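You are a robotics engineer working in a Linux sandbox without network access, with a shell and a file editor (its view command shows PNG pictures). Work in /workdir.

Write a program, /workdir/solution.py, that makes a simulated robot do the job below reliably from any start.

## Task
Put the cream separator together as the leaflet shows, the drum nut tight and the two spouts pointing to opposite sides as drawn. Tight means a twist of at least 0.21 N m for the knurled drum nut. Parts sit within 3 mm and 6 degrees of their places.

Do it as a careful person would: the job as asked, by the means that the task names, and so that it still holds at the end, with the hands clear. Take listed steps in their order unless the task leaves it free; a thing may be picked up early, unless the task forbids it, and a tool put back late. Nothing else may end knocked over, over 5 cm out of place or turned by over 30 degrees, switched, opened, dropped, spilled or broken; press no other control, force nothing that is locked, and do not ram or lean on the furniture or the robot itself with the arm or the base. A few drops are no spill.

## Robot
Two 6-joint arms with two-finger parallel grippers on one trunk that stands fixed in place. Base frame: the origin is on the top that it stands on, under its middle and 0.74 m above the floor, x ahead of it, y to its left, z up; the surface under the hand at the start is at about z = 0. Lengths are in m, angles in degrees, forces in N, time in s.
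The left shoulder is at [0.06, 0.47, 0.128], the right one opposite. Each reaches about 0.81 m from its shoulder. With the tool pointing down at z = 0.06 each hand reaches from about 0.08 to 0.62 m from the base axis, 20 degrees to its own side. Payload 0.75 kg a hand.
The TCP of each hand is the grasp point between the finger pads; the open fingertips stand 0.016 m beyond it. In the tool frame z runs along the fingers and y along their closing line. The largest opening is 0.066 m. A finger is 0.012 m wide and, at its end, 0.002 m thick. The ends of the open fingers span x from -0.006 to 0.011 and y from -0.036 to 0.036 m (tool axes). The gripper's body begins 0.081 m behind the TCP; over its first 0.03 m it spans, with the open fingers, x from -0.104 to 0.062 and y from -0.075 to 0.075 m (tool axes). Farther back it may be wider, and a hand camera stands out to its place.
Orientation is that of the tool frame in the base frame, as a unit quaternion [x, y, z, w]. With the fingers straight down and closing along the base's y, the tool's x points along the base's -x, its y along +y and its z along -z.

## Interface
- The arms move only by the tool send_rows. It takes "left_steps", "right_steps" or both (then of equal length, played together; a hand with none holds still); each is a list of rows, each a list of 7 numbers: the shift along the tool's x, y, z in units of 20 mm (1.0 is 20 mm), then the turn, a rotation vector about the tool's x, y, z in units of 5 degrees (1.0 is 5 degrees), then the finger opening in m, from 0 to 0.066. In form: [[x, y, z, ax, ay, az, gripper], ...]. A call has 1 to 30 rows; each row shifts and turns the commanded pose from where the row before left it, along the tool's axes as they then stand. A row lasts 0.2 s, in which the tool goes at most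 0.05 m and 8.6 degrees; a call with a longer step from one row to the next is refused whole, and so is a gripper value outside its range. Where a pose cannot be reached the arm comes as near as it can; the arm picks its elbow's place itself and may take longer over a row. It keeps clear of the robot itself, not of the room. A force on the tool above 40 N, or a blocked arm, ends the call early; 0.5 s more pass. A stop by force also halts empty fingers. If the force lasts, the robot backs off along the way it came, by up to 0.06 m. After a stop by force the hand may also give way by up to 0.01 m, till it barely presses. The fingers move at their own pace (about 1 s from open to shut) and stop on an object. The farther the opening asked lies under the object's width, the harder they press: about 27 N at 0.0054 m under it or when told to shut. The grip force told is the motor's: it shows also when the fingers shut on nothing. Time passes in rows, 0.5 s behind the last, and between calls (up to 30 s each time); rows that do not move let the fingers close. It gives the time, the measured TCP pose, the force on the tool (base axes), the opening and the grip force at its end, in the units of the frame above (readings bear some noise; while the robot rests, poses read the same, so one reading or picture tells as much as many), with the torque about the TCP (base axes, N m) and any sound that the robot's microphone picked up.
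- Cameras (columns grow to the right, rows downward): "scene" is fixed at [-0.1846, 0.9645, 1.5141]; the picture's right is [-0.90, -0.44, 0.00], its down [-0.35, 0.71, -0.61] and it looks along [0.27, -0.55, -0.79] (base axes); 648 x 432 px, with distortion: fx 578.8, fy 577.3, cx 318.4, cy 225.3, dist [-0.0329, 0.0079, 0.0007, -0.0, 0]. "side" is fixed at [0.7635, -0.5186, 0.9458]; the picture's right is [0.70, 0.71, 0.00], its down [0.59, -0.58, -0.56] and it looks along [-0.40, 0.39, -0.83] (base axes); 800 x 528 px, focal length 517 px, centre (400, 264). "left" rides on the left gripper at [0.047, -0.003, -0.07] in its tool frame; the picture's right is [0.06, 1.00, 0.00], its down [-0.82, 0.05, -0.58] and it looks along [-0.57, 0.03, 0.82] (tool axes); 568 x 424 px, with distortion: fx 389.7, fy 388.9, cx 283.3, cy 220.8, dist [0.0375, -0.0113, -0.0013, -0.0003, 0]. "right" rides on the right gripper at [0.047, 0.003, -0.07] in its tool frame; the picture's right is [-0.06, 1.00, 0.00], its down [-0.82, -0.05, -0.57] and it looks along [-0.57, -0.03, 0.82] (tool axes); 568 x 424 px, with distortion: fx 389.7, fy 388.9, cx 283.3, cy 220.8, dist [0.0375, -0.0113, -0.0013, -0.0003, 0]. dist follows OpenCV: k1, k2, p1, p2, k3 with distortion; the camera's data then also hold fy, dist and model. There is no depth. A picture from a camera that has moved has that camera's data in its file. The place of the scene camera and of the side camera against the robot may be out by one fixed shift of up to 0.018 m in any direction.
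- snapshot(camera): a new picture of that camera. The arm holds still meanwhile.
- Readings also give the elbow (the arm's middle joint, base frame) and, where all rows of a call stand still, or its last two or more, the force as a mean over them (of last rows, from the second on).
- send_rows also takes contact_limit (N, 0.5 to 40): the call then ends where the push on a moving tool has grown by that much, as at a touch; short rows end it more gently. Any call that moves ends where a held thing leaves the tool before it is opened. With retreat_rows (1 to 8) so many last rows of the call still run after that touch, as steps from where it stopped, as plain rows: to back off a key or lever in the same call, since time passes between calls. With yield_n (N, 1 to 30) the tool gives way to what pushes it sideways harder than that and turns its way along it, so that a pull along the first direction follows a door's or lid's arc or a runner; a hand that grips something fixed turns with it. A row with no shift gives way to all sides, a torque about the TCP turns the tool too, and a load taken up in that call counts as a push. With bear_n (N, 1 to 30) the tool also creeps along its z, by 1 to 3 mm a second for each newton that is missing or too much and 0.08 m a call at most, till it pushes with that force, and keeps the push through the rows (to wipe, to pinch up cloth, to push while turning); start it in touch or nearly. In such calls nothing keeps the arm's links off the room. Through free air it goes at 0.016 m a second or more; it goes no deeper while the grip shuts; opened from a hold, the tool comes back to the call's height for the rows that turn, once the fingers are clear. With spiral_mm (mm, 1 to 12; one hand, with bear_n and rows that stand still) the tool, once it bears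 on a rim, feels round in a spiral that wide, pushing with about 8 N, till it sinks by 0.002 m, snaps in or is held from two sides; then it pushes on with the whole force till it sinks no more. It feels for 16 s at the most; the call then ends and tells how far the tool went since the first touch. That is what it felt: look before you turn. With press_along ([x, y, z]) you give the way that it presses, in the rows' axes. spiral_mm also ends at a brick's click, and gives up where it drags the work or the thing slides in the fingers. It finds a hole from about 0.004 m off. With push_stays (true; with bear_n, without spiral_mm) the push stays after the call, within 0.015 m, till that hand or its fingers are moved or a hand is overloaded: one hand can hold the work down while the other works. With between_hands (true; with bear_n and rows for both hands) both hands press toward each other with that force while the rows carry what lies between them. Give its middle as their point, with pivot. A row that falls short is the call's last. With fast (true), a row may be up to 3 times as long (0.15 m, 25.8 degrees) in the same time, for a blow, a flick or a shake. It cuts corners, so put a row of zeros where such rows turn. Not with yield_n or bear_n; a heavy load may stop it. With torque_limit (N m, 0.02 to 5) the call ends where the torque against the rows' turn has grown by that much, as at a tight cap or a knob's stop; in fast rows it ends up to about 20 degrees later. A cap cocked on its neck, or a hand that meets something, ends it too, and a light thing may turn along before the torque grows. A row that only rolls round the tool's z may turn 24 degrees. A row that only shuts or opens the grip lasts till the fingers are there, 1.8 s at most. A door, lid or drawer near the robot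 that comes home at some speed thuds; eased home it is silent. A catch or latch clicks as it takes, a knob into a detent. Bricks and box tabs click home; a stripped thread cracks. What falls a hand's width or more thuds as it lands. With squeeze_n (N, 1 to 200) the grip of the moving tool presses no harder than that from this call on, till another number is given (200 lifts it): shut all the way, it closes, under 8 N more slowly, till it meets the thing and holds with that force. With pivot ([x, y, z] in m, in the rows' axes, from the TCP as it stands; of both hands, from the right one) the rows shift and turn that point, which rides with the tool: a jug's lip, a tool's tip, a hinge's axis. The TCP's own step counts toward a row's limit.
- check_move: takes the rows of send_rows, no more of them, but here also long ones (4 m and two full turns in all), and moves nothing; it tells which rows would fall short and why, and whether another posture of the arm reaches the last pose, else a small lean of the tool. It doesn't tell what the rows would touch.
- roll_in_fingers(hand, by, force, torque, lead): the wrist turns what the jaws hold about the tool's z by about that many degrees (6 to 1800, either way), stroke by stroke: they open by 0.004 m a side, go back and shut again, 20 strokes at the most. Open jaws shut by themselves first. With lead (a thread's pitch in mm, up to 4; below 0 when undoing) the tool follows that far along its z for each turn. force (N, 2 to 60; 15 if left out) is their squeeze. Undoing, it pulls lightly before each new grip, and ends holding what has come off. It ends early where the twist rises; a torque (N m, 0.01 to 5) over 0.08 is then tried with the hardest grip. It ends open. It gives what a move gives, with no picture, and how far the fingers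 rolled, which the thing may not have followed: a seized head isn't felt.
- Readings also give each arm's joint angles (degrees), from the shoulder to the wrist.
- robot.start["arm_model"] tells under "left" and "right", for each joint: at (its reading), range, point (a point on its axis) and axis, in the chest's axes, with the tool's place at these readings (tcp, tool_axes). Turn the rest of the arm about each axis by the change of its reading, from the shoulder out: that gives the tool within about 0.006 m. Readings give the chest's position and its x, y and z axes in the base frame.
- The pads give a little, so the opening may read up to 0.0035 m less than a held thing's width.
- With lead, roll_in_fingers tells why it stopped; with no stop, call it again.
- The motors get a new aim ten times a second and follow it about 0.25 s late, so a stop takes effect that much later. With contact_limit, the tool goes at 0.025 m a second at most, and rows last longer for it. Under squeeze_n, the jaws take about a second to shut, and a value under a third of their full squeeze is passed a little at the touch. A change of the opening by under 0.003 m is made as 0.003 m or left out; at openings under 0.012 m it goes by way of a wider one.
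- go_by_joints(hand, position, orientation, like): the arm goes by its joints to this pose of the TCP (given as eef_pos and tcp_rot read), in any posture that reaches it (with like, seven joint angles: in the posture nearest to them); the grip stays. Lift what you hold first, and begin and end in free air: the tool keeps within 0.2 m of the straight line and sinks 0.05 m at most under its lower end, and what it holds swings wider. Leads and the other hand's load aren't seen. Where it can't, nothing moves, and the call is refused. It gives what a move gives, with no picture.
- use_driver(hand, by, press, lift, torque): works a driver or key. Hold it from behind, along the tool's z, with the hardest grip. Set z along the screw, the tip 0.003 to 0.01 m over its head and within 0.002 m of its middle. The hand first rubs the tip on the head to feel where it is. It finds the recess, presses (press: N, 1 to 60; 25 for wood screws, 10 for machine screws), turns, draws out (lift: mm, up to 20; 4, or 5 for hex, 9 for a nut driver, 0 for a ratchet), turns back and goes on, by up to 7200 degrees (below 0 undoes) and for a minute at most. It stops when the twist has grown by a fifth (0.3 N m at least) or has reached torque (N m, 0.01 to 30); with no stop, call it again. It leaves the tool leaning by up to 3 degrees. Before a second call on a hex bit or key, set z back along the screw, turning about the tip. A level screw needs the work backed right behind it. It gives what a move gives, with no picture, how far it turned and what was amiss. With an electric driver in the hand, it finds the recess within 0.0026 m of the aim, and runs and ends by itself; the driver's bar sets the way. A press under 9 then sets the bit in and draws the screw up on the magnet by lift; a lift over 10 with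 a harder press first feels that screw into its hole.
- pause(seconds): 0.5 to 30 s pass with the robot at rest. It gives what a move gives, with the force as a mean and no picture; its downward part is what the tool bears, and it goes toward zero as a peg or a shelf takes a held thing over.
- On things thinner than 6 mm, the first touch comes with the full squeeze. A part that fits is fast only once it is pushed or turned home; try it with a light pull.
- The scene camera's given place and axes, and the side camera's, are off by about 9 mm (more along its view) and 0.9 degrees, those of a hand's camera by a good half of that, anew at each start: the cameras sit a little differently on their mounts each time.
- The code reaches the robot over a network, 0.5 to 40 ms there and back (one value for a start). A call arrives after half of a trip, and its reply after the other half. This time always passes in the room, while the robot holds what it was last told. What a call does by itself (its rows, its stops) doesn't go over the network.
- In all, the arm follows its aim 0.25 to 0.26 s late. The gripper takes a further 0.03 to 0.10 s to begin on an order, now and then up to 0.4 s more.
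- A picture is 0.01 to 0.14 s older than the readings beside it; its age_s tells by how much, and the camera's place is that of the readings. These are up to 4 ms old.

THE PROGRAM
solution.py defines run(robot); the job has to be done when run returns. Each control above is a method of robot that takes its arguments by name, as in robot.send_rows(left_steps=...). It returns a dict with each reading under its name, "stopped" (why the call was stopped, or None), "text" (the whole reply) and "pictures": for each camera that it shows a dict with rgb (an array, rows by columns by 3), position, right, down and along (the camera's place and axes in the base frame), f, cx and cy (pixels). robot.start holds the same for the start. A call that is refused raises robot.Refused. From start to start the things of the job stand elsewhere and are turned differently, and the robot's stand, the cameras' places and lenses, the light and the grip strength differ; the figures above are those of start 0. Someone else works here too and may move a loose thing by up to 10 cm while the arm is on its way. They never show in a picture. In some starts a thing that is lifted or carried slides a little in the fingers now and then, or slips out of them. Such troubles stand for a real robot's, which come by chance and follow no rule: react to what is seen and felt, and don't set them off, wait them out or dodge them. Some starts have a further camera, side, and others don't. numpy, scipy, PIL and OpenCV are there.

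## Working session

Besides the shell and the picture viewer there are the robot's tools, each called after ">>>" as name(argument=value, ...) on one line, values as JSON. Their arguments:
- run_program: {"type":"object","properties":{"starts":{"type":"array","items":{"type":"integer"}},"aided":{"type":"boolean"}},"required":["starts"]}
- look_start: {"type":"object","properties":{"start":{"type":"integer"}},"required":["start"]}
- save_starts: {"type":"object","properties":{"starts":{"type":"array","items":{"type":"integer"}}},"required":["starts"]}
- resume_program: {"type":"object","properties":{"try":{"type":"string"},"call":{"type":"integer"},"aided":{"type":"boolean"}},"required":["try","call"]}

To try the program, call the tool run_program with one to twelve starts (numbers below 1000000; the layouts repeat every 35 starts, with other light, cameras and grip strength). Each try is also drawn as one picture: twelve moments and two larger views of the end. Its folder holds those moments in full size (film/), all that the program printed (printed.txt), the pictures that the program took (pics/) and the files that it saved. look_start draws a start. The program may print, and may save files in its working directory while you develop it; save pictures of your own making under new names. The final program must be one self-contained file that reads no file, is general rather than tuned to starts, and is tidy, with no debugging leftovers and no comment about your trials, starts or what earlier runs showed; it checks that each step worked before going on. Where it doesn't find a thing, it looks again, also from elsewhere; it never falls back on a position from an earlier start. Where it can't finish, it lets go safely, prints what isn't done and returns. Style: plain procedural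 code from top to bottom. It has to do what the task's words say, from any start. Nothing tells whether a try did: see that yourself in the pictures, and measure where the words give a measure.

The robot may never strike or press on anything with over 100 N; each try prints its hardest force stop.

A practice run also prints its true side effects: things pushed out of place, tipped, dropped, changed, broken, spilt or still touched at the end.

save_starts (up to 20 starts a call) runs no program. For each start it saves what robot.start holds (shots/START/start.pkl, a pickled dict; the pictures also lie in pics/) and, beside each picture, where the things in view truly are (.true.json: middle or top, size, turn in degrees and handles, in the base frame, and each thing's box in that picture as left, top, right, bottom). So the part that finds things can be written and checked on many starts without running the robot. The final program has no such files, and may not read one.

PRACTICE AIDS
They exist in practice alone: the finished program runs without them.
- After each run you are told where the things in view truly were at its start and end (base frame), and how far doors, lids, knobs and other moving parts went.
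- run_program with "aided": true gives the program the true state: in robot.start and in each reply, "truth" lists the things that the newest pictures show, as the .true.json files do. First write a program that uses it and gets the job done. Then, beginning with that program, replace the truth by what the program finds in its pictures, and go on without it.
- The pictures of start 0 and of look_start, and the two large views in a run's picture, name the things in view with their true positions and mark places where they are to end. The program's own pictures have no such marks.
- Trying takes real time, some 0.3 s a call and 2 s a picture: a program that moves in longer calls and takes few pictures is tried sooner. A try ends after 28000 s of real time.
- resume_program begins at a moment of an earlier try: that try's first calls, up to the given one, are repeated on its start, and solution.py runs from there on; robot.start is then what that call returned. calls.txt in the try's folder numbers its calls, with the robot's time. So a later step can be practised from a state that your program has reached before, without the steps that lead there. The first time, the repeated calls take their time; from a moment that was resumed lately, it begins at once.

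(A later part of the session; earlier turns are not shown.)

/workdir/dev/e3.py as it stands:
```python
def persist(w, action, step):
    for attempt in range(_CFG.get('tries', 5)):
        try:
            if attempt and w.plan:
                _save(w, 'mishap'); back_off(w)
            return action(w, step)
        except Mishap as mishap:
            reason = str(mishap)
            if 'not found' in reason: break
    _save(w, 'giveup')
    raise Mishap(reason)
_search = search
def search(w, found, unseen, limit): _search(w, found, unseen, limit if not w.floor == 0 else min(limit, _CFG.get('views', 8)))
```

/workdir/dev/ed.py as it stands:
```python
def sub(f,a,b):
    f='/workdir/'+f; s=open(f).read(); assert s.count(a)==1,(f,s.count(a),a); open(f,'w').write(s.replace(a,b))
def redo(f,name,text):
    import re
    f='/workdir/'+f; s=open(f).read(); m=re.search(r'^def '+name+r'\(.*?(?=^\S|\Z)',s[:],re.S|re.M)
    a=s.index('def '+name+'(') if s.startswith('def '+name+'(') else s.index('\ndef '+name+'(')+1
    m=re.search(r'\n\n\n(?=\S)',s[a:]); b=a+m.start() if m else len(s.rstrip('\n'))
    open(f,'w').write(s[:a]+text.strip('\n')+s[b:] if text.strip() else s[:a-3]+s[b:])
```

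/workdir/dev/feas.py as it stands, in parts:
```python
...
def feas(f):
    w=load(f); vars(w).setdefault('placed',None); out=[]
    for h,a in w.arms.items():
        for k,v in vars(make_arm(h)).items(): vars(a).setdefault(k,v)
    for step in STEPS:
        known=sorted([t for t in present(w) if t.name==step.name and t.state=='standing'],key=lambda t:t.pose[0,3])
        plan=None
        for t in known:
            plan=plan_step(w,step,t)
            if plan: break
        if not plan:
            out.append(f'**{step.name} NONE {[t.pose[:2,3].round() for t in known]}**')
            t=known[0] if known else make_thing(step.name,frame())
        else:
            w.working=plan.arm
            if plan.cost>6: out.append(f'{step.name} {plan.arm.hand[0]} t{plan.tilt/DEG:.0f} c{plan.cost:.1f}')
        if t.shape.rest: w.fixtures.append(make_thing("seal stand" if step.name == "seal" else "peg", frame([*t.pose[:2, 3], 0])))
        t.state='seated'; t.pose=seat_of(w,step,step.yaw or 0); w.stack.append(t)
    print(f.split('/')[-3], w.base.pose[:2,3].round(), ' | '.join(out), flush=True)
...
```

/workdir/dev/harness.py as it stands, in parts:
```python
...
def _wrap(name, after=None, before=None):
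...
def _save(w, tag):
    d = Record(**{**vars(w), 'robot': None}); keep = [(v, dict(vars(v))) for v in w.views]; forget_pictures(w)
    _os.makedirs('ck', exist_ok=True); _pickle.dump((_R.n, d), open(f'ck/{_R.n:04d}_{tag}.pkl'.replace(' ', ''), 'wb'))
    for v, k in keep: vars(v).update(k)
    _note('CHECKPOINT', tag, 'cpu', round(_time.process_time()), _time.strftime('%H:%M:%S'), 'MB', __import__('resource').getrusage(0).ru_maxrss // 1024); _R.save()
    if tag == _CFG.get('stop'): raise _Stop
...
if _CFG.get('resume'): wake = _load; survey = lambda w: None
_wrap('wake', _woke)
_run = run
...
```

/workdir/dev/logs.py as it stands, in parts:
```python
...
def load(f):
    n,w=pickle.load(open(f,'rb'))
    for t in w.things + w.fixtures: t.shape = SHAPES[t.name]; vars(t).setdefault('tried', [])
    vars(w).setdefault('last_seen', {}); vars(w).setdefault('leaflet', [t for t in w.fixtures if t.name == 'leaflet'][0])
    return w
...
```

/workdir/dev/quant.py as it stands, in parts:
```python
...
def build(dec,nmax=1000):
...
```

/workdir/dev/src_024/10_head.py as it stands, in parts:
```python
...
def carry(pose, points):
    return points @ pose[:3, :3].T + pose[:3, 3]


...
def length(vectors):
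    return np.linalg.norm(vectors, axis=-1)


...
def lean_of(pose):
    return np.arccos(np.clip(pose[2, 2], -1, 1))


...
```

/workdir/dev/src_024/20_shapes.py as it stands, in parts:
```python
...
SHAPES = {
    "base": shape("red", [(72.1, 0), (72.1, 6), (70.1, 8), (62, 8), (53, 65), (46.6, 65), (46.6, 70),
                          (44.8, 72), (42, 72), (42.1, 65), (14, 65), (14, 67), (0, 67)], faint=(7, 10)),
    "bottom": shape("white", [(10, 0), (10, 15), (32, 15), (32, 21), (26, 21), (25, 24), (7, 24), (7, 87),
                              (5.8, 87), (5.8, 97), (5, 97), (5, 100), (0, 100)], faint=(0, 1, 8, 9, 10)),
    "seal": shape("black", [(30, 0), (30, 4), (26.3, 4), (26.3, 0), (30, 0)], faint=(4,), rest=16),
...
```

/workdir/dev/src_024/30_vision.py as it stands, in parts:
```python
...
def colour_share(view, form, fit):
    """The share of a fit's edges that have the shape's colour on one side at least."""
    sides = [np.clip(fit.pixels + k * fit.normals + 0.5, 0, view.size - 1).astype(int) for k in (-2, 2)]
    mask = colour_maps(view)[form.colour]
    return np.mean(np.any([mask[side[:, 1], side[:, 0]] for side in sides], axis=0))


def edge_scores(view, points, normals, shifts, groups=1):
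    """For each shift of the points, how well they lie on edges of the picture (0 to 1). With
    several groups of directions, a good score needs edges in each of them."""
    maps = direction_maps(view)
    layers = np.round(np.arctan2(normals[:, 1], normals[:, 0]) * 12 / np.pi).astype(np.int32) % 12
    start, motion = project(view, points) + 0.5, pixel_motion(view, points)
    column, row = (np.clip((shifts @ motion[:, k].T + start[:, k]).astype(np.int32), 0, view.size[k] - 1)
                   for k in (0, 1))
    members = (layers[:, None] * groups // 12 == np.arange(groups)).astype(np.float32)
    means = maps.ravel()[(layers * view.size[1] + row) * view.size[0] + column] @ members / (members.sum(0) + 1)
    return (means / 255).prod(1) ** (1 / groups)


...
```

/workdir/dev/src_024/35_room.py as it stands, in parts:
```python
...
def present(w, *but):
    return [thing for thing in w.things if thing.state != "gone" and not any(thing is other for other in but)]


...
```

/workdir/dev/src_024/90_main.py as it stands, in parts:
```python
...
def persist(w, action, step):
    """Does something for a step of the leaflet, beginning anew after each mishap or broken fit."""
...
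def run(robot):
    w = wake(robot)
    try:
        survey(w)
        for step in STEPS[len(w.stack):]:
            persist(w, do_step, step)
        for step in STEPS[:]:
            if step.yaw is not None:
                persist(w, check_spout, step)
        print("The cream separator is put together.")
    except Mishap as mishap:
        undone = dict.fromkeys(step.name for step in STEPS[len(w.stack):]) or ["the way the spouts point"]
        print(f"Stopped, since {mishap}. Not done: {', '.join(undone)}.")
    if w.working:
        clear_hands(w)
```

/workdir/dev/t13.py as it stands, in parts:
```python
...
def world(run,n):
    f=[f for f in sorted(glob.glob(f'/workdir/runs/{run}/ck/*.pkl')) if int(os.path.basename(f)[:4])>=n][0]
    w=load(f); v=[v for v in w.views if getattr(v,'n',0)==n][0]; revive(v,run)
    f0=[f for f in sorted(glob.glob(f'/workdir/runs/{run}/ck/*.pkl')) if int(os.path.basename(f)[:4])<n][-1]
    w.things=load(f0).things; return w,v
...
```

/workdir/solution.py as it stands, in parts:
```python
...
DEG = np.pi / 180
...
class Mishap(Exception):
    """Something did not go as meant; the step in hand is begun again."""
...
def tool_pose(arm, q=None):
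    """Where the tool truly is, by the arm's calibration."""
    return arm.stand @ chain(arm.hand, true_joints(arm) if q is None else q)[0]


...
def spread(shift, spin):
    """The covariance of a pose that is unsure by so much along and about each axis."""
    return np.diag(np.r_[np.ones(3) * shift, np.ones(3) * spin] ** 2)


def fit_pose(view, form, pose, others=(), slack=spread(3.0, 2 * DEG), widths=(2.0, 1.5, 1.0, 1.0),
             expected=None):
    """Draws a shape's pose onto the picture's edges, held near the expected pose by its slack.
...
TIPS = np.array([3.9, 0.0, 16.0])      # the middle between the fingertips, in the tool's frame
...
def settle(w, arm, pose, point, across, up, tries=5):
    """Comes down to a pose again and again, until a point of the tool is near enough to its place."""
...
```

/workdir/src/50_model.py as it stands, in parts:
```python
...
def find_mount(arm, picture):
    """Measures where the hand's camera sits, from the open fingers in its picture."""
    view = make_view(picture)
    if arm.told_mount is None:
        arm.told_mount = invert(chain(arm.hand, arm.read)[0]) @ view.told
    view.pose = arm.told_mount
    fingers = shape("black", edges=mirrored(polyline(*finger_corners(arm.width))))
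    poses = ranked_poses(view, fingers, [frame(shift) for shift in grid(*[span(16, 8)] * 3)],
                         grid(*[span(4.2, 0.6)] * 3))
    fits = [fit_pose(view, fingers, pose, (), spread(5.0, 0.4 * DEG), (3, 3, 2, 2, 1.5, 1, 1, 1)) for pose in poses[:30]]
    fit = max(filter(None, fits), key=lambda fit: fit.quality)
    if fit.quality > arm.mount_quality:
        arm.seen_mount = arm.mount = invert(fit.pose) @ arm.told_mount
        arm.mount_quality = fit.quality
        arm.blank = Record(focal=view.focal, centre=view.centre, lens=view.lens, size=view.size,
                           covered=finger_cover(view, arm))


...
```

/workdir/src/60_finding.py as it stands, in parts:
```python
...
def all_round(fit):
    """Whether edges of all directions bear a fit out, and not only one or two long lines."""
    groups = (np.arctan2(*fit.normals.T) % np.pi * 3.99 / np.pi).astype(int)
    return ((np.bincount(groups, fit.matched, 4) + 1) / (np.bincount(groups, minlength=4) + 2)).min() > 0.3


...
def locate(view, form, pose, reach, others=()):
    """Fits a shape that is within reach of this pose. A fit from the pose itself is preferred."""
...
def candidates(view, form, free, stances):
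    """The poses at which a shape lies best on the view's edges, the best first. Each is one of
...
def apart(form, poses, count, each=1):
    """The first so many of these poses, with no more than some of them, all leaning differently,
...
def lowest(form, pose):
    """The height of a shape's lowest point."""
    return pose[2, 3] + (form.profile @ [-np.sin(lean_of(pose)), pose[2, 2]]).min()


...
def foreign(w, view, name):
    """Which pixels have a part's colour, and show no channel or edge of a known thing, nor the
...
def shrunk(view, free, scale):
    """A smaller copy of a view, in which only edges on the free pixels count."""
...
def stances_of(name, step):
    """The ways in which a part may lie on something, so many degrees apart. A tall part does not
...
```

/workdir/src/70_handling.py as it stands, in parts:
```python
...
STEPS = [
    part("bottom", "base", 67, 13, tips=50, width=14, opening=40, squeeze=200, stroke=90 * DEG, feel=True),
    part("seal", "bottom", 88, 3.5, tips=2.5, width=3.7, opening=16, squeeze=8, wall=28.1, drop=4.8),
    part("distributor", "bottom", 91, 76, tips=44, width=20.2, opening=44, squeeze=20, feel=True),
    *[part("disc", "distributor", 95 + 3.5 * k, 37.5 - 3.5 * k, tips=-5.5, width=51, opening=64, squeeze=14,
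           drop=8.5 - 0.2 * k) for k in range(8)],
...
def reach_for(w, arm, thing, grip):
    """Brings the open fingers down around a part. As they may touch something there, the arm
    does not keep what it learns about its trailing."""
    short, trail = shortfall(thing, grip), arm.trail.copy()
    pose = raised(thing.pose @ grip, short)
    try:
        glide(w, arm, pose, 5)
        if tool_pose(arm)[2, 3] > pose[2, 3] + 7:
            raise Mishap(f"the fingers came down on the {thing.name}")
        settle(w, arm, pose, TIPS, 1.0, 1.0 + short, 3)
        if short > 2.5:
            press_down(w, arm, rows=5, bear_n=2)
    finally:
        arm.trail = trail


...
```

```bash
cd /workdir && python - <<'E'
import sys; sys.path.insert(0,'dev')
from ed import *
sub('src/70_handling.py','''        if tool_pose(arm)[2, 3] > pose[2, 3] + 7:
            raise Mishap(f"the fingers came down on the {thing.name}")
        settle(w, arm, pose, TIPS, 1.0, 1.0 + short, 3)
''','''        if tool_pose(arm)[2, 3] < pose[2, 3] + 12:
            settle(w, arm, pose, TIPS, 1.0, 1.0 + short, 3)
        if tool_pose(arm)[2, 3] > pose[2, 3] + 7:
            raise Mishap(f"the fingers came down on the {thing.name}")
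''')
sub('src/50_model.py','''    fits = [fit_pose(view, fingers, pose, (), spread(5.0, 0.4 * DEG), (3, 3, 2, 2, 1.5, 1, 1, 1)) for pose in poses[:30]]
''','''    fits = [fit_pose(view, fingers, pose, (), spread(5.0, 0.4 * DEG), (3, 3, 2, 2, 1.5, 1, 1, 1))
            for pose in poses[:30]]
''')
sub('src/90_main.py','''        for step in STEPS[len(w.stack):]:
            persist(w, do_step, step)
        for step in STEPS[:]:
''','''        for step in STEPS:
            persist(w, do_step, step)
        for step in STEPS:
''')
E
cat > dev/build.sh <<'E'
#!/bin/bash
# usage: dev/build.sh "dict(stop='done1', resume='...')" [extra.py]
cd /workdir; (cat src/[1-8]*.py; sed -z 's/for step in STEPS:\n            persist(w, do_step/for step in STEPS[len(w.stack):]:\n            persist(w, do_step/; s/for step in STEPS:\n            if step.yaw/for step in STEPS[:]:\n            if step.yaw/' src/90_main.py; echo; echo "_CFG = ${1:-dict()}"; cat $2 dev/harness.py) > solution.py; python -m py_compile solution.py
E
cat dev/fake.py
```

```text
"""Offline stand-in for the robot (own renderer, no physics), for testing the program's logic."""
import sys, os, pickle, shutil, json
sys.path.insert(0, '/workdir/dev')
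import glob
os.environ['LAY'] = sys.argv[1]
_CFG = eval(os.environ.get('CFG', 'dict()'))
exec(''.join(open(f).read() for f in sorted(glob.glob('/workdir/src/*.py'))) + (open(os.environ['EXTRA']).read() if 'EXTRA' in os.environ else '') + open('/workdir/dev/harness.py').read())
COL = dict(red=(150, 35, 35), white=(225, 225, 225), black=(40, 40, 42), yellow=(200, 165, 40), blue=(50, 110, 190), orange=(235, 115, 35))
def quads(form):
    Q = []; a = np.linspace(0, 2 * np.pi, 41); c = np.c_[np.cos(a), np.sin(a), 0 * a]
    P = form.profile
    for p0, p1 in zip(P, P[1:]):
        L = np.linspace(p0, p1, int(length(p1 - p0) / 12) + 2)
        for (r0, z0), (r1, z1) in zip(L, L[1:]):
            A, B = c * r0 + z0 * Z, c * r1 + z1 * Z; Q.append(np.stack([A[:-1], A[1:], B[1:], B[:-1]], 1))
    return np.concatenate(Q)
def boxq(lo, hi):
    g = grid(*zip(lo, hi)); return g[[[0, 1, 3, 2], [4, 6, 7, 5], [0, 4, 5, 1], [2, 3, 7, 6], [0, 2, 6, 4], [1, 5, 7, 3]]]
class Fake:
    class Refused(Exception): pass
    def __init__(s, lay, seed=0):
        s.rng = np.random.default_rng(seed); s.t = 0; s.tight = 0; s.held_rows = 0; s.drops = eval(os.environ.get('DROPS', '{}')); s.things = []; s.arms = {}; s.seated = []; s.worst = (99, None)
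        for n, x, y, yaw in lay['things']:
            t = make_thing(n, frame([x, y, SHAPES[n].rest], turn(yaw * DEG * Z))); t.q = quads(t.shape); s.things.append(t)
            if 'spout' in n:
                e = np.array(MARKS[n], float); t.q = np.concatenate([t.q, [[e[0][0], e[0][1], e[1][1], e[1][0]], [e[3][0], e[3][1], e[2][1], e[2][0]], [e[2][0], e[2][1], e[0][1], e[0][0]] - 7 * Z]])
            if n == 'seal':
                k = make_thing('seal stand', t.pose @ frame([0, 0, -16])); k.q = np.concatenate([boxq((-36, -40, 0), (36, 40, 6))]); k.low = True; s.things.append(k)
        x, y, yaw = lay['leaflet']; t = make_thing('leaflet', frame([x, y, 0], turn(yaw * DEG * Z) @ LEAFLET_LEAN))
        t.q = np.array([[(0, a, b), (0, a, b + 29), (0, a + 42, b + 29), (0, a + 42, b)] for a in range(-210, 210, 42) for b in range(0, 290, 29)], float); s.things.append(t)
        s.base = s.things[[t.name for t in s.things].index('base')]
        S = pickle.load(open('/workdir/shots/0/start.pkl', 'rb'))
        for h in HANDS:
            a = make_arm(h); a.read = read_joints(S, h); a.command = chain(h, a.read)[0]; a.offsets = s.rng.normal(0, 1.8, 6) * DEG
            a.pic = {k: v for k, v in S['pictures'][h].items() if k != 'rgb'}; a.told_mount = invert(a.command) @ make_view(S['pictures'][h]).told
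            a.mount = moved(a.told_mount, s.rng.normal(0, 3, 3), s.rng.normal(0, .2, 3) * DEG); a.trail = s.rng.normal(0, .08, 6) * DEG * np.ones((2, 1)); s.arms[h] = a
        s.start = s.reply(); s.start['pictures'] = {h: s.picture(h) for h in HANDS}
    def picture(s, h):
        a = s.arms[h]; told = chain(h, a.read)[0] @ a.told_mount; p = dict(a.pic, position=told[:3, 3] / 1000, right=told[:3, 0], down=told[:3, 1], along=told[:3, 2], rgb=np.zeros((424, 568, 3), np.uint8))
        v = make_view(p); v.pose = tool_pose(a) @ a.mount; eye = v.pose[:3, 3]; im = np.full((424 * 3, 568 * 3, 3), 128, np.uint8); Q = []; C = []; D = []
        for t in s.things:
            q = carry(t.pose, t.q); n = unit(np.cross(q[:, 2] - q[:, 0], q[:, 3] - q[:, 1])); ok = (local(v.pose, q)[..., 2].min(1) > 15) & ((n * (eye - q[:, 0])).sum(1) > 0)
            Q.append(q[ok]); C.append(np.outer(.7 + .28 * n[ok] @ unit(np.array([.3, .2, 1])), COL[t.shape.colour])); D.append(length(q[ok].mean(1) - eye) + 200 * hasattr(t, 'low'))
        Q, C, D = map(np.concatenate, (Q, C, D)); px = project(v, Q); ok = (px.max(1) > 0).all(1) & (px.min(1) < v.size).all(1) & (np.abs(px).max((1, 2)) < 1500)
        px = (((px + .5) * 3 - .5) * 16).round().astype(np.int32)
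        for i in np.flatnonzero(ok)[np.argsort(-D[ok])]: cv2.fillConvexPoly(im, px[i], C[i].tolist(), 8, 4)
        v.pose = a.mount; c = finger_corners(a.width)
        for side in (1, -1): cv2.fillPoly(im, [(((project(v, np.vstack([c[0] + [[0, 60, -40], [3, 60, -14], [3, 6.3, -14]], c, c[-1] + [[-9, 2.5, -24], [0, 60, -24]]]) * [1, side, 1]) + .5) * 3 - .5) * 16).round().astype(np.int32)], (30, 30, 30), 8, 4)
        im = cv2.GaussianBlur(cv2.resize(im, (568, 424), interpolation=cv2.INTER_AREA), (0, 0), .6)
        p['rgb'] = np.clip(im + s.rng.normal(0, 1.5, im.shape), 0, 255).astype(np.uint8); return p
    def reply(s, stopped=None):
        r = dict(t=round(s.t, 1), stopped=stopped, text='', pictures={})
        for h, a in s.arms.items():
            p = chain(h, a.read)[0]; j = a.read / DEG * JOINT_SIGNS[h]
            r.update({h + '_eef_pos': p[:3, 3] / 1000, h + '_tcp_rot': Rotation.from_matrix(p[:3, :3]).as_quat(), h + '_force': [0, 0, 0], h + '_moment': [0, 0, .5 * s.tight], h + '_gripper_width': a.width / 1000, h + '_grip_force': 0, h + '_joint angles': np.r_[j[:2], 0, j[2:]]})
        return r
    def snapshot(s, camera): return dict(pictures={camera: s.picture(camera) if camera != 'scene' else pickle.load(open(f'/workdir/shots/{sys.argv[1]}/start.pkl', 'rb'))['pictures']['scene']})
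    def follow(s, a):
        aim = unchain(a.hand, a.command); assert aim is not None and (aim > JOINT_RANGE[0]).all() and (aim < JOINT_RANGE[1]).all(), ('unreachable aim', aim)
        back, forth = trailing(a, aim); q = np.clip(a.read, aim - forth, aim - back); a.read = q + (q != a.read) * s.rng.normal(0, .04, 6) * DEG
        if a.held: a.held.pose = tool_pose(a) @ a.hold
        W = Record(things=[t for t in s.things if t.name != 'seal stand'], fixtures=[], floor=-5, arms={h: Record(held=None) for h in HANDS})
        near = [t for t in s.things if length(t.pose[:2, 3] - carry(tool_pose(a), TIPS)[:2]) < t.shape.radius + 3]
        g = room(W, a, [true_joints(a)], load_points(a) if not s.base in near else hand_points(a.width, False), *[t for t in near if t.state == 'standing' or a.held is None])[0]
        if g < s.worst[0]: s.worst = (round(float(g), 1), _R.n)
    def go_by_joints(s, hand, position, orientation, like=None):
        a = s.arms[hand]; a.command = frame(1000 * np.array(position), Rotation.from_quat(orientation).as_matrix()); s.follow(a); s.t += 1; return s.reply()
    def step_of(s, t): return [k for k in STEPS if k.name == t.name][sum(u.name == t.name for u in s.seated if u is not t) if t.name == 'disc' else 0]
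    def send_rows(s, left_steps=None, right_steps=None, **k):
        a = s.arms['left' if left_steps else 'right']; rows = left_steps or right_steps; assert len(rows) <= 30; s.t += .5
        for i, r in enumerate(rows):
            assert length(np.array(r[:3])) <= 2.5 and length(np.array(r[3:6])) <= 1.72; old = a.read
            a.command = a.command @ frame(np.array(r[:3]) * 20, turn(np.array(r[3:6]) * 5 * DEG)); s.follow(a); s.t += .2 + (len(rows) == 1)
            want = r[6] * 1000; tips = carry(tool_pose(a), TIPS)
            if a.held and a.held.name == 'nut' and want > a.width and length((a.held.pose - s.base.pose)[:2, 3]) < 5:
                t = a.held; a.held = None; t.pose = frame([*s.base.pose[:2, 3], max(154.4, min(t.pose[2, 3], 163) - 1.2)]); s.tight = t.pose[2, 3] < 154.5; t.state = 'seated'
            if a.held and want > a.width:
                t = a.held; a.held = None; t.state = 'standing'; off = length((t.pose - s.base.pose)[:2, 3])
                if off < 5: t.pose = frame([*s.base.pose[:2, 3], s.step_of(t).seat], turn(yaw_of(t.pose) * Z)); t.state = 'seated'; s.seated += [t] * (not any(t is u for u in s.seated))
                else: print('put down', t.name, t.pose[:3, 3], lean_of(t.pose) / DEG); t.pose = frame([*t.pose[:2, 3], 20.7 * ('disc' in t.name and t.pose[2, 3] > 15 and lean_of(t.pose) < .1)], turn(yaw_of(t.pose) * Z)) if lean_of(t.pose) < 75 * DEG else raised(t.pose, -lowest(t.shape, t.pose))
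            if not a.held and want == 0:
                for t in s.things:
                    if any(k.name == t.name for k in STEPS):
                        st = _W.plan.step if _W.plan.step.name == t.name else s.step_of(t); p = local(t.pose, tips)
                        if abs(length(p[:2]) - st.wall) < 6 and abs(p[2] - st.tips) < 7 and (not a.held or t.pose[2, 3] > a.held.pose[2, 3]): a.held, a.hold, a.width = t, invert(tool_pose(a)) @ t.pose, st.width - 1
            if a.held and a.held.name in s.drops and s.held_rows >= 10:
                t, a.held, a.width = a.held, None, 0; lean = s.drops.pop(t.name) * DEG; way = s.rng.uniform(0, 7); t.state = 'standing'
                for _ in range(9999):
                    at = t.pose[:3, 3] * [1, 1, 0] + s.rng.normal(0, 60 + _ / 100, 3) * [1, 1, 0]
                    if all(length((at - u.pose[:3, 3])[:2]) > u.shape.radius + np.hypot(t.shape.radius, t.shape.height / 2) + 3 for u in s.things if u is not t) and 140 < at[0] < 500: break
                p = frame(at, turn(lean * np.array([np.cos(way), np.sin(way), 0]))); t.pose = moved(p, -lowest(t.shape, p) * Z - p[:3, 2] * [1, 1, 0] * t.shape.height / 2); _note('FAKE DROP', t.name, t.pose[:3, 3], t.pose[:3, 2]); return s.reply('the held thing left the tool')
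            s.held_rows = s.held_rows + 1 if a.held else 0
            if not a.held: a.width = want
            elif length((a.held.pose - s.base.pose)[:2, 3]) < 5 and a.held.pose[2, 3] < s.step_of(a.held).seat - .3:
                d = s.step_of(a.held).seat - a.held.pose[2, 3]; a.read = unchain(a.hand, raised(chain(a.hand, a.read)[0], d)); a.held.pose = tool_pose(a) @ a.hold
                if 'contact_limit' in k:
                    a.command[2, 3] = chain(a.hand, a.read)[0][2, 3]; return s.reply(f"stopped in row {i + 1}: the force on the tool changed by as much as was asked; the commanded pose now lies on the row's line")
        return s.reply()
if __name__ == '__main__':
    LAY = json.load(open('/workdir/dev/layouts.json'))
    for k in sys.argv[1:]:
        d = f'/tmp/fake{k}'; shutil.rmtree(d, ignore_errors=True); os.makedirs(d); os.chdir(d); f = Fake(LAY[k], int(k)); run(f); print(k, 'closest', f.worst)
```

```bash
cd /workdir && (python dev/fake.py 13 > /tmp/f13.txt 2>&1 &  DROPS="{'disc':180,'hood':180,'skim spout':180}" EXTRA=/workdir/dev/e3.py CFG="dict(tries=10)" python dev/fake.py 18 > /tmp/f18.txt 2>&1; wait); cat /tmp/f13.txt /tmp/f18.txt; grep -E 'MISHAP|FALLEN|FAKE|PUT' /tmp/fake18/notes.txt | cut -c1-170 | head -50
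```

```text
Still running in the background as job /tmp/bash_jobs.1000/dc1801ca0a6d (pid 7956).
```

```bash
cd /workdir; cat /tmp/bash_jobs.1000/dc1801ca0a6d/rc 2>/dev/null; pgrep -af fake.py; cat /tmp/f13.txt /tmp/f18.txt; grep -E 'MISHAP|FALLEN|FAKE|PUT' /tmp/fake18/notes.txt | cut -c1-170 | head -60
```

```text
0
<string>:436: RuntimeWarning: invalid value encountered in cast
Stopped, since the bowl is not found. Not done: bowl, tap.
calls 1351 t 2079.2 cpu 962 steps 18
13 closest (3.5, 137)
put down disc [296.72  58.38  41.63] 66.2007755559343
put down disc [349.76 181.49  23.72] 0.07788145161843874
Stopped, since the hood is not found. Not done: hood, nut, skim spout, cream spout, chamber, float, bowl, tap.
calls 358 t 569.6 cpu 242 steps 12
18 closest (3.0, 105)
117 193 FAKE DROP disc [234.39 284.11  15.  ] [ 0.  0. -1.]
117 194 MISHAP the held thing left the tool
122 202   FALLEN? disc 122 6 [235. 284.  15.] [ 0.03  0.02 -1.  ] q0.89 cpu 6.73
124 204   FALLEN? disc 124 4 [235. 284.  15.] [-0.   -0.02 -1.  ] q0.71 cpu 22.29
126 206   FALLEN? disc 126 6 [235. 283.  15.] [ 0.02  0.05 -1.  ] q0.86 cpu 10.95
128 209   FALLEN? disc 128 3 [236. 283.  14.] [ 0.  0. -1.] q0.63 cpu 23.51
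128 209   FALLEN disc [235.38 283.04  14.61] lean [0.76 0.18] axis [ 0.01  0.   -1.  ] low -0.58
142 232   PUT DOWN disc gone [300.  60.  39.] lean 68
144 236   FALLEN? disc 144 5 [297.  57.   0.] [-0.  0.  1.] q0.90 cpu 10.13
146 239   FALLEN? disc 146 7 [297.  57.   0.] [0. 0. 1.] q0.86 cpu 24.0
146 239   FALLEN disc [296.81  57.23   0.01] lean [0.   0.02] axis [0. 0. 1.] low -0.0
161 261   PUT DOWN disc loose [350. 180.  21.] lean 0
338 542 FAKE DROP hood [366.62  51.55  62.  ] [ 0.  0. -1.]
338 544 MISHAP the held thing left the tool
343 550   FALLEN? hood 343 0 cpu 7.4
345 552   FALLEN? hood 345 0 cpu 6.72
347 554   FALLEN? hood 347 0 cpu 10.15
349 556   FALLEN? hood 349 0 cpu 7.1
351 559   FALLEN? hood 351 0 cpu 3.69
353 561   FALLEN? hood 353 0 cpu 1.46
355 564   FALLEN? hood 355 0 cpu 5.01
357 567   FALLEN? hood 357 0 cpu 3.42
357 567 MISHAP the hood is not found
357 567 MISHAP the hood is not found
```

```bash
cd /workdir && grep -E 'SURVEY|MISHAP' /tmp/fake13/notes.txt | cut -c1-900 | head -5; grep ' view ' /tmp/fake13/notes.txt | head -34 | sed -E 's/play \[[^]]*\]//' | cut -c1-220; python -c "
import json; print(json.load(open('dev/layouts.json'))['13'])"; grep ' view ' runs/024_start54/notes.txt | head -12 | sed -E 's/play \[[^]]*\]//' | cut -c1-220
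```

```text
73 119 SURVEY 30 missing ['bowl'] base [407. -73.] h0.0|hood [425.  53.] h3.7|holder [ 553. -300.] h3.8|float [ 519. -105.] h5.0|tap [ 443. -184.] h1.9|skim spout [ 296. -284.] h2.0 yaw 166|cream spout [ 429. -289.] h2.7 yaw -89|disc [454. 245.] h3.5|seal [ 272. -143.] h3.2 yaw -7|disc [444. 165.] h3.6|top disc [524. 156.] h2.7|disc [365. 175.] h4.2|disc [543. 314.] h3.0|disc [533. 235.] h2.6|disc [375. 255.] h3.4|disc [464. 325.] h4.3|disc [384. 335.] h4.5|distributor [125.  76.] h5.4|nut [244.  99.] h5.0|bottom [ 142. -115.] h3.6|chamber [ 259. -425.] h2.1 leaflet [594. -72.] 0
513 826 MISHAP the bowl is not found
578 926 MISHAP the bowl is not found
643 1022 MISHAP the bowl is not found
707 1118 MISHAP the bowl is not found
13 21   view 9 left  base:0.97[-0.2  0.5  0.6] hood:0.99 holder:0.96 float:0.99 missed []
13 21   view 11 left  base:0.99[ 0.1 -0.  -0.3] hood:1.00 holder:0.98 float:0.97 tap:0.76 missed []
13 21   view 13 left  base:0.98[-0.1 -0.4 -0.6] holder:0.93 float:0.98 tap:0.70 skim spout:0.98 cream spout:0.95 missed []
20 34   view 16 right  base:0.99[ 0.1  0.1 -0.1] hood:0.95 float:0.97 disc:0.90 seal:0.71 disc:0.94 top disc:0.76 disc:0.99 missed []
20 34   view 18 right  base:0.98[ 0.   0.1 -0.2] hood:0.98 float:0.94 disc:0.90 seal:0.42 disc:0.98 top disc:0.87 disc:0.98 disc:0.87 disc:0.97 disc:0.95 disc:0.99 disc:0.99 missed []
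20 34   view 20 right  base:0.98[ 0.2 -0.  -0.4] float:0.99 missed []
22 37   view 22 right  cream spout:0.99 missed []
24 40   view 24 right  seal:0.74 disc:0.98 disc:0.99 distributor:0.98 nut:0.85 bottom:0.95 missed []
26 42   view 26 right  distributor:0.93 nut:0.88 bottom:0.98 missed []
29 48   view 29 left  disc:0.99 disc:0.99 disc:0.97 disc:1.00 disc:0.99 disc:0.99 missed []
31 49   view 31 left  disc:0.99 missed []
33 52   view 33 left  disc:0.99 disc:0.99 nut:0.82 missed []
36 57   view 36 right  skim spout:0.98 cream spout:0.95 seal:0.75 chamber:0.94 missed []
38 60   view 38 right  chamber:0.93 missed []
40 62   view 40 right  chamber:0.97 missed []
42 65   view 42 right  holder:0.99 float:0.93 tap:0.80 cream spout:0.98 missed []
44 70   view 44 right  distributor:0.98 nut:0.84 missed []
47 76   view 47 left  disc:0.99 disc:0.99 missed []
49 78   view 49 left  hood:0.97 disc:0.98 disc:0.99 top disc:0.89 disc:0.99 disc:0.99 disc:0.99 disc:0.98 missed []
51 82   view 51 left  disc:0.98 missed []
53 87   view 53 left  distributor:0.99 bottom:0.99 missed []
56 93   view 56 right   missed []
58 95   view 58 right   missed []
60 99   view 60 right  skim spout:0.97 seal:0.62 bottom:0.99 chamber:0.97 missed []
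62 102   view 62 right  holder:0.99 cream spout:0.95 missed []
64 106   view 64 right  disc:0.98 disc:0.99 disc:0.97 disc:0.96 disc:0.98 distributor:0.98 nut:0.85 missed []
66 108   view 66 right  distributor:0.98 missed []
68 110   view 68 right  bottom:0.95 missed []
71 116   view 71 left   missed []
73 119   view 73 left   missed []
76 124   view 76 right  base:0.99[ 0.1  0.1 -0.2] hood:0.98 float:0.94 tap:0.84 disc:0.95 top disc:0.89 disc:0.92 missed []
78 126   view 78 right  seal:0.76 disc:0.88 distributor:0.94 nut:0.87 bottom:0.97 missed []
80 128   view 80 right  disc:0.97 disc:0.92 nut:0.88 bottom:0.98 missed []
85 138   view 85 right  hood:1.00 float:0.94 missed []
{'things': [['bottom', 142.0, -115.0, -118.0], ['seal', 272.0, -142.0, -7.0], ['distributor', 125.0, 76.0, -47.0], ['disc', 383.0, 335.0, -97.0], ['disc', 374.0, 255.0, -97.0], ['disc', 364.0, 176.0, -97.0], ['disc', 463.0, 325.0, -97.0], ['disc', 453.0, 246.0, -97.0], ['disc', 443.0, 166.0, -97.0], ['disc', 542.0, 315.0, -97.0], ['disc', 532.0, 236.0, -97.0], ['top disc', 523.0, 157.0, -97.0], ['hood', 425.0, 54.0, -74.0], ['skim spout', 296.3925893543947, -283.4116189658319, 165.0], ['cream spout', 428.8657663571687, -288.5197981218794, -88.0], ['chamber', 259.0, -425.0, -16.0], ['base', 406.6, -72.1, 0], ['nut', 243.8, 99.5, 0], ['float', 519.3, -104.0, 0], ['tap', 443.2, -183.3, 0], ['holder', 553.4, -299.3, 0]], 'leaflet': [595.6121691346069, -72.06594586382623, 0]}
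13 22   view 9 left  base:0.97[ 0.2 -0.5 -0.4] holder:0.87 seal:0.97 float:0.86 hood:0.99 distributor:0.97 missed []
13 22   view 11 left  base:0.67[ 0.5  0.1 -0.5] float:0.85 distributor:0.78 missed []
13 22   view 13 left  base:0.85[-0.2 -0.4 -0.5] seal:0.83 cream spout:0.94 skim spout:0.97 missed []
20 42   view 16 right  base:0.94[ 0.2 -0.  -0.3] seal:0.99 float:0.98 hood:0.96 distributor:0.90 nut:0.98 top disc:0.87 missed []
20 42   view 18 right  base:0.10[ 0.2 -3.   0.1] hood:0.99 distributor:0.76 nut:0.96 top disc:0.92 disc:0.86 disc:0.93 disc:0.90 disc:0.91 disc:0.96 disc:0.98 disc:0.95 disc:0.98 missed []
20 42   view 20 right  base:0.97[ 0.2 -0.1 -0.1] float:0.85 hood:0.99 distributor:0.96 cream spout:0.99 missed []
22 51   view 22 right  holder:0.98 bowl:0.99 missed []
24 53   view 24 right  bowl:0.99 chamber:0.99 missed []
26 58   view 26 right  base:0.99[-0.   0.1  0.1] seal:0.98 nut:0.99 disc:0.97 disc:0.95 disc:0.96 disc:0.96 bottom:0.98 missed []
28 62   view 28 right  seal:0.97 skim spout:0.93 nut:1.00 missed []
31 68   view 31 left  disc:0.96 disc:0.73 disc:0.89 disc:0.91 missed []
33 71   view 33 left  distributor:0.79 top disc:0.73 disc:0.90 disc:0.93 disc:0.88 disc:0.79 disc:0.86 disc:0.93 disc:0.96 disc:0.86 missed []
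```

```bash
cd /workdir && python - <<'E'
import sys; sys.path.insert(0,'dev')
from ed import *
sub('src/30_vision.py','''    column, row = (np.clip((shifts @ motion[:, k].T + start[:, k]).astype(np.int32), 0, view.size[k] - 1)
                   for k in (0, 1))''','''    column, row = (np.clip(shifts @ motion[:, k].T + start[:, k], 0, view.size[k] - 1).astype(np.int32)
                   for k in (0, 1))''')
E
python dev/mont.py dev/v/a.png 2 568 /tmp/fake18/vw/034{3,5,7,9}.png; ln -sfn /tmp/fake18 runs/fake18; cat > dev/t22.py <<'E'
import sys; sys.path.insert(0,'/workdir/dev')
from t13 import *
run=sys.argv[1]; name=sys.argv[2]; form=SHAPES[name]; true=eval(sys.argv[3])
for n in map(int,sys.argv[4:]):
    w,view=world(run,n); w.things=[t for t in w.things if t.state not in('held','gone')]
    f=locate(view,form,true,4,present(w))
    print(n, f and f'q{f.quality:.2f} sh{f.share:.2f} col{colour_share(view,form,f):.2f} round {all_round(f)} low {lowest(form,f.pose):.0f}')
    free=foreign(w,view,name); size=np.hypot(form.radius,form.height/2); small=shrunk(view,free,min(0.07*view.pose[2,3]/size,1))
    C=apart(form,candidates(small,form,small.covered==0,stances_of(name,10)),24,6)
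    print([(i,p[:3,3].round().tolist(),round(lean_of(p)/DEG)) for i,p in enumerate(C) if length((carry(p,Z*form.height/2)-carry(true,Z*form.height/2))[:2])<40])
E
python dev/t22.py fake18 hood "frame([366.6,51.5,62],turn(np.pi*X))" 343 345 347 349
```

```text
343 q0.43 sh1.00 col1.00 round False low -0
[(0, [358.0, 25.0, 43.0], 100), (1, [357.0, 42.0, 68.0], 180), (2, [354.0, 24.0, 48.0], 110), (3, [350.0, 27.0, 48.0], 110), (4, [371.0, 60.0, 30.0], 50), (5, [351.0, 32.0, 65.0], 140), (6, [368.0, 37.0, 37.0], 80), (7, [366.0, 56.0, 43.0], 100), (8, [370.0, 55.0, 43.0], 100), (10, [372.0, 48.0, 35.0], 70)]
345 q0.27 sh0.39 col1.00 round False low -2
[]
347 q0.39 sh1.00 col1.00 round False low -1
[(0, [354.0, 32.0, 48.0], 110), (1, [360.0, 43.0, 68.0], 180), (2, [355.0, 35.0, 43.0], 100), (3, [353.0, 36.0, 70.0], 160), (4, [355.0, 34.0, 69.0], 150), (5, [353.0, 34.0, 65.0], 140), (6, [366.0, 49.0, 37.0], 80), (7, [368.0, 57.0, 48.0], 110)]
349 q0.38 sh0.73 col1.00 round False low -0
[(4, [364.0, 45.0, 68.0], 180), (8, [352.0, 38.0, 37.0], 90), (9, [352.0, 35.0, 43.0], 100)]
```

View /workdir/dev/v/a.png

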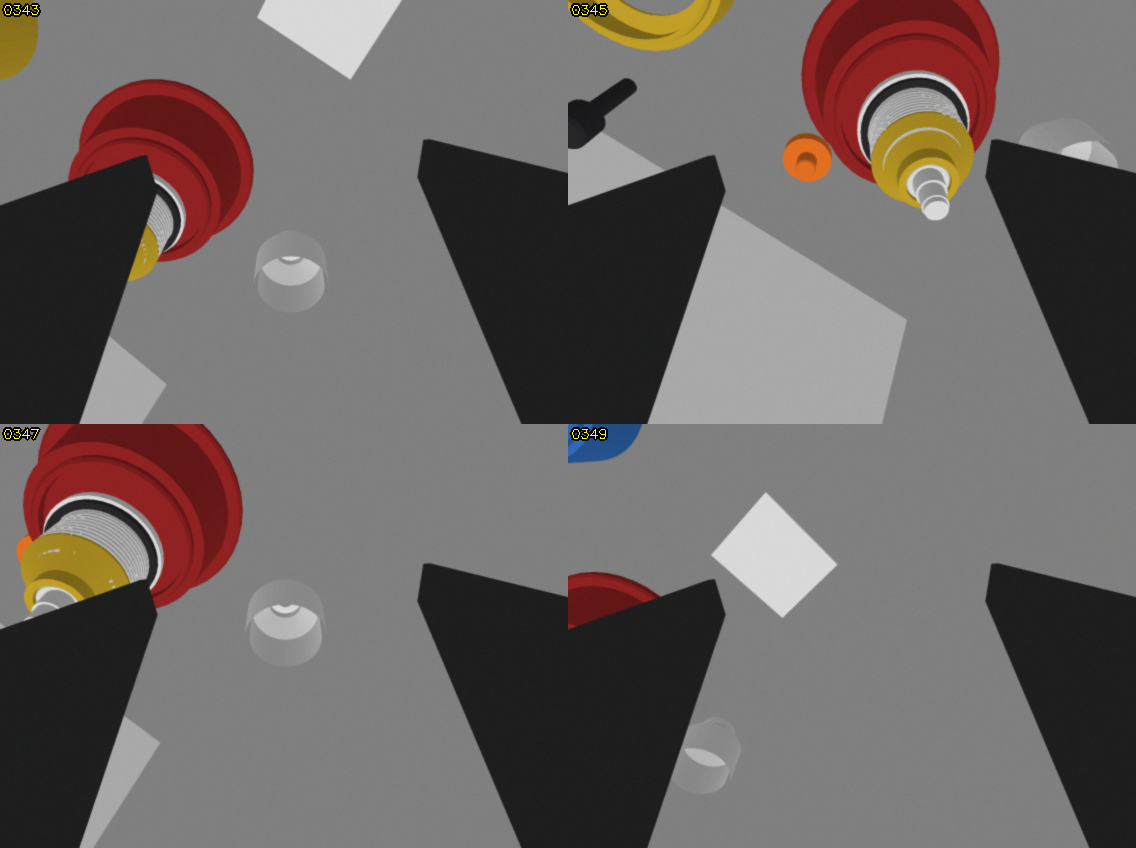

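```bash
cd /workdir && rm runs/fake18 && python - <<'E'
import sys; sys.path.insert(0,'dev')
from ed import *
sub('dev/harness.py',"_wrap('wake', _woke)","_wrap('wake', _woke); _wrap('back_off', None, lambda w: _save(w, 'mishap'))")
E
rm -rf dev/src_025; cp -r src dev/src_025; timeout 500 python dev/fake.py 18 2>&1 | tail -3; grep -c MISHAP /tmp/fake18/notes.txt; dev/build.sh "dict(limit=15500)"; grep -n 'for step in STEPS' solution.py; df -h . | tail -1
```

```text
The cream separator is put together.
calls 464 t 783.7 cpu 98 steps 20
18 closest (0.0, 431)
1
1322:    names = [step.name for step in STEPS] + ["holder"]
1344:            sum(step.name == thing.name for step in STEPS), 1)
1714:    usual, options = next(step for step in STEPS if step.name == thing.name), []
2355:        for step in STEPS[len(w.stack):]:
2357:        for step in STEPS[:]:
2362:        undone = dict.fromkeys(step.name for step in STEPS[len(w.stack):]) or ["the way the spouts point"]
/dev/vda        252G   16G   66G  19% /
```

```bash
cd /workdir && grep -B8 -A6 MISHAP /tmp/fake18/notes.txt | cut -c1-200; awk '$1>=425 && $1<=436' /tmp/fake18/notes.txt | cut -c1-200
```

```text
390 653   state lower 8.7 [-0.37  0.1   0.48] yaw 43.75 lean [0.05 0.15] F [0, 0, 0] M [0, 0, np.float64(0.5)] w 3.2
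391 654   state lower 2.0 [-0.27  0.23 -0.89] yaw 43.63 lean [0.03 0.08] F [0, 0, 0] M [0, 0, np.float64(0.5)] w 3.2
392 656   fingers (13.2,) width 13.2 force 0
395 660   view 395 right play [-0.01  0.02  0.02  0.01 -0.03 -0.02] tap:0.70 cream spout:0.99[-0.1  0.   0.2] missed []
395 660 SEAT chamber 0.72 171 [  0.32   0.34 169.96] lean [-0.03 -0.03] mate [0.16 0.19]
395 660 CHECKPOINT done17 cpu 80 12:16:25 MB 271
395 660 PLAN float standing [504. -86.   0.] lean 0 ('right', '', 'tilt', 42, 'place', 49, 'cost', 10.3) cpu 0.73
397 664   view 397 right play [ 0.02  0.    0.01  0.02  0.03 -0.02] base:0.99[ 0.1 -0.1  0.1] float:0.97 missed []
397 664 MISHAP there is no clear way
397 664 CHECKPOINT mishap cpu 82 12:16:26 MB 271
398 666   fingers (34,) width 34.0 force 0
399 667 PLAN float standing [504. -86.   0.] lean 0 ('right', '', 'tilt', 42, 'place', 49, 'cost', 11.1) cpu 0.51
401 668   view 401 right play [ 0.02  0.    0.01  0.02  0.02 -0.02] base:0.99[ 0.  -0.   0.1] float:0.98 missed []
403 671   view 403 right play [ 0.03 -0.02  0.01 -0.    0.03 -0.  ] base:0.96[-0.1 -0.   0.1] float:0.93 missed []
404 673   settle 0 first [0.2  0.15 0.19] end [0.2  0.15 0.19] [ 0.04 -0.04 -0.02]
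426 713   view 426 left play [ 0.01  0.    0.03  0.    0.04 -0.  ] chamber:0.81[ 0.3 -0.9  0.1] float:0.75[-2.1  3.8  0.2] missed []
426 713   held left q 0.81 share 1.00 change [ 0.16 -0.01  0.59] [ 0.08 -0.01  0.01] fit-hold [ 0.26 -0.37 -0.16] lean [-0.    0.09] w 2.7
428 716   view 428 right play [ 0.01  0.02  0.02  0.02 -0.02 -0.  ] tap:0.78 missed []
428 716   held right q 0.76 share 0.14 change [-0.27 -0.32 -0.03] [ 0.03 -0.02  0.11] fit-hold [-0.03 -0.1   0.13] lean [-0.    0.08] w 2.7
429 718   settle 1 first [ 0.82 -0.21  8.87] end [-0.67  0.25 -0.65] [-0.05  0.09  0.01]
430 720   settle 0 first [ 0.23 -0.17  0.35] end [ 0.23 -0.17  0.35] [ 0.02 -0.07  0.01]
430 720 CHECKPOINT entry18 cpu 89 12:16:32 MB 271
431 721   state lower 7.8 [-0.32  0.44  1.76] yaw 33.65 lean [0.03 0.03] F [0, 0, 0] M [0, 0, np.float64(0.5)] w 2.7
432 723   state lower 3.3 [-0.36  0.53 -0.98] yaw 33.68 lean [-0.03 -0.04] F [0, 0, 0] M [0, 0, np.float64(0.5)] w 2.7
433 724   fingers (12.7,) width 12.7 force 0
436 729   view 436 right play [ 0.01  0.01  0.    0.01 -0.01 -0.  ] holder:0.97 tap:0.67 missed []
436 729 SEAT bowl 0.8 203 [  0.23   0.4  202.19] lean [0.02 0.02] mate [0.21 0.24]
436 729 CHECKPOINT done19 cpu 89 12:16:33 MB 271
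436 729 PLAN tap standing [ 548. -221.    0.] lean 0 ('right', '', 'tilt', 28, 'place', 49, 'cost', 2.5) cpu 0.05
```

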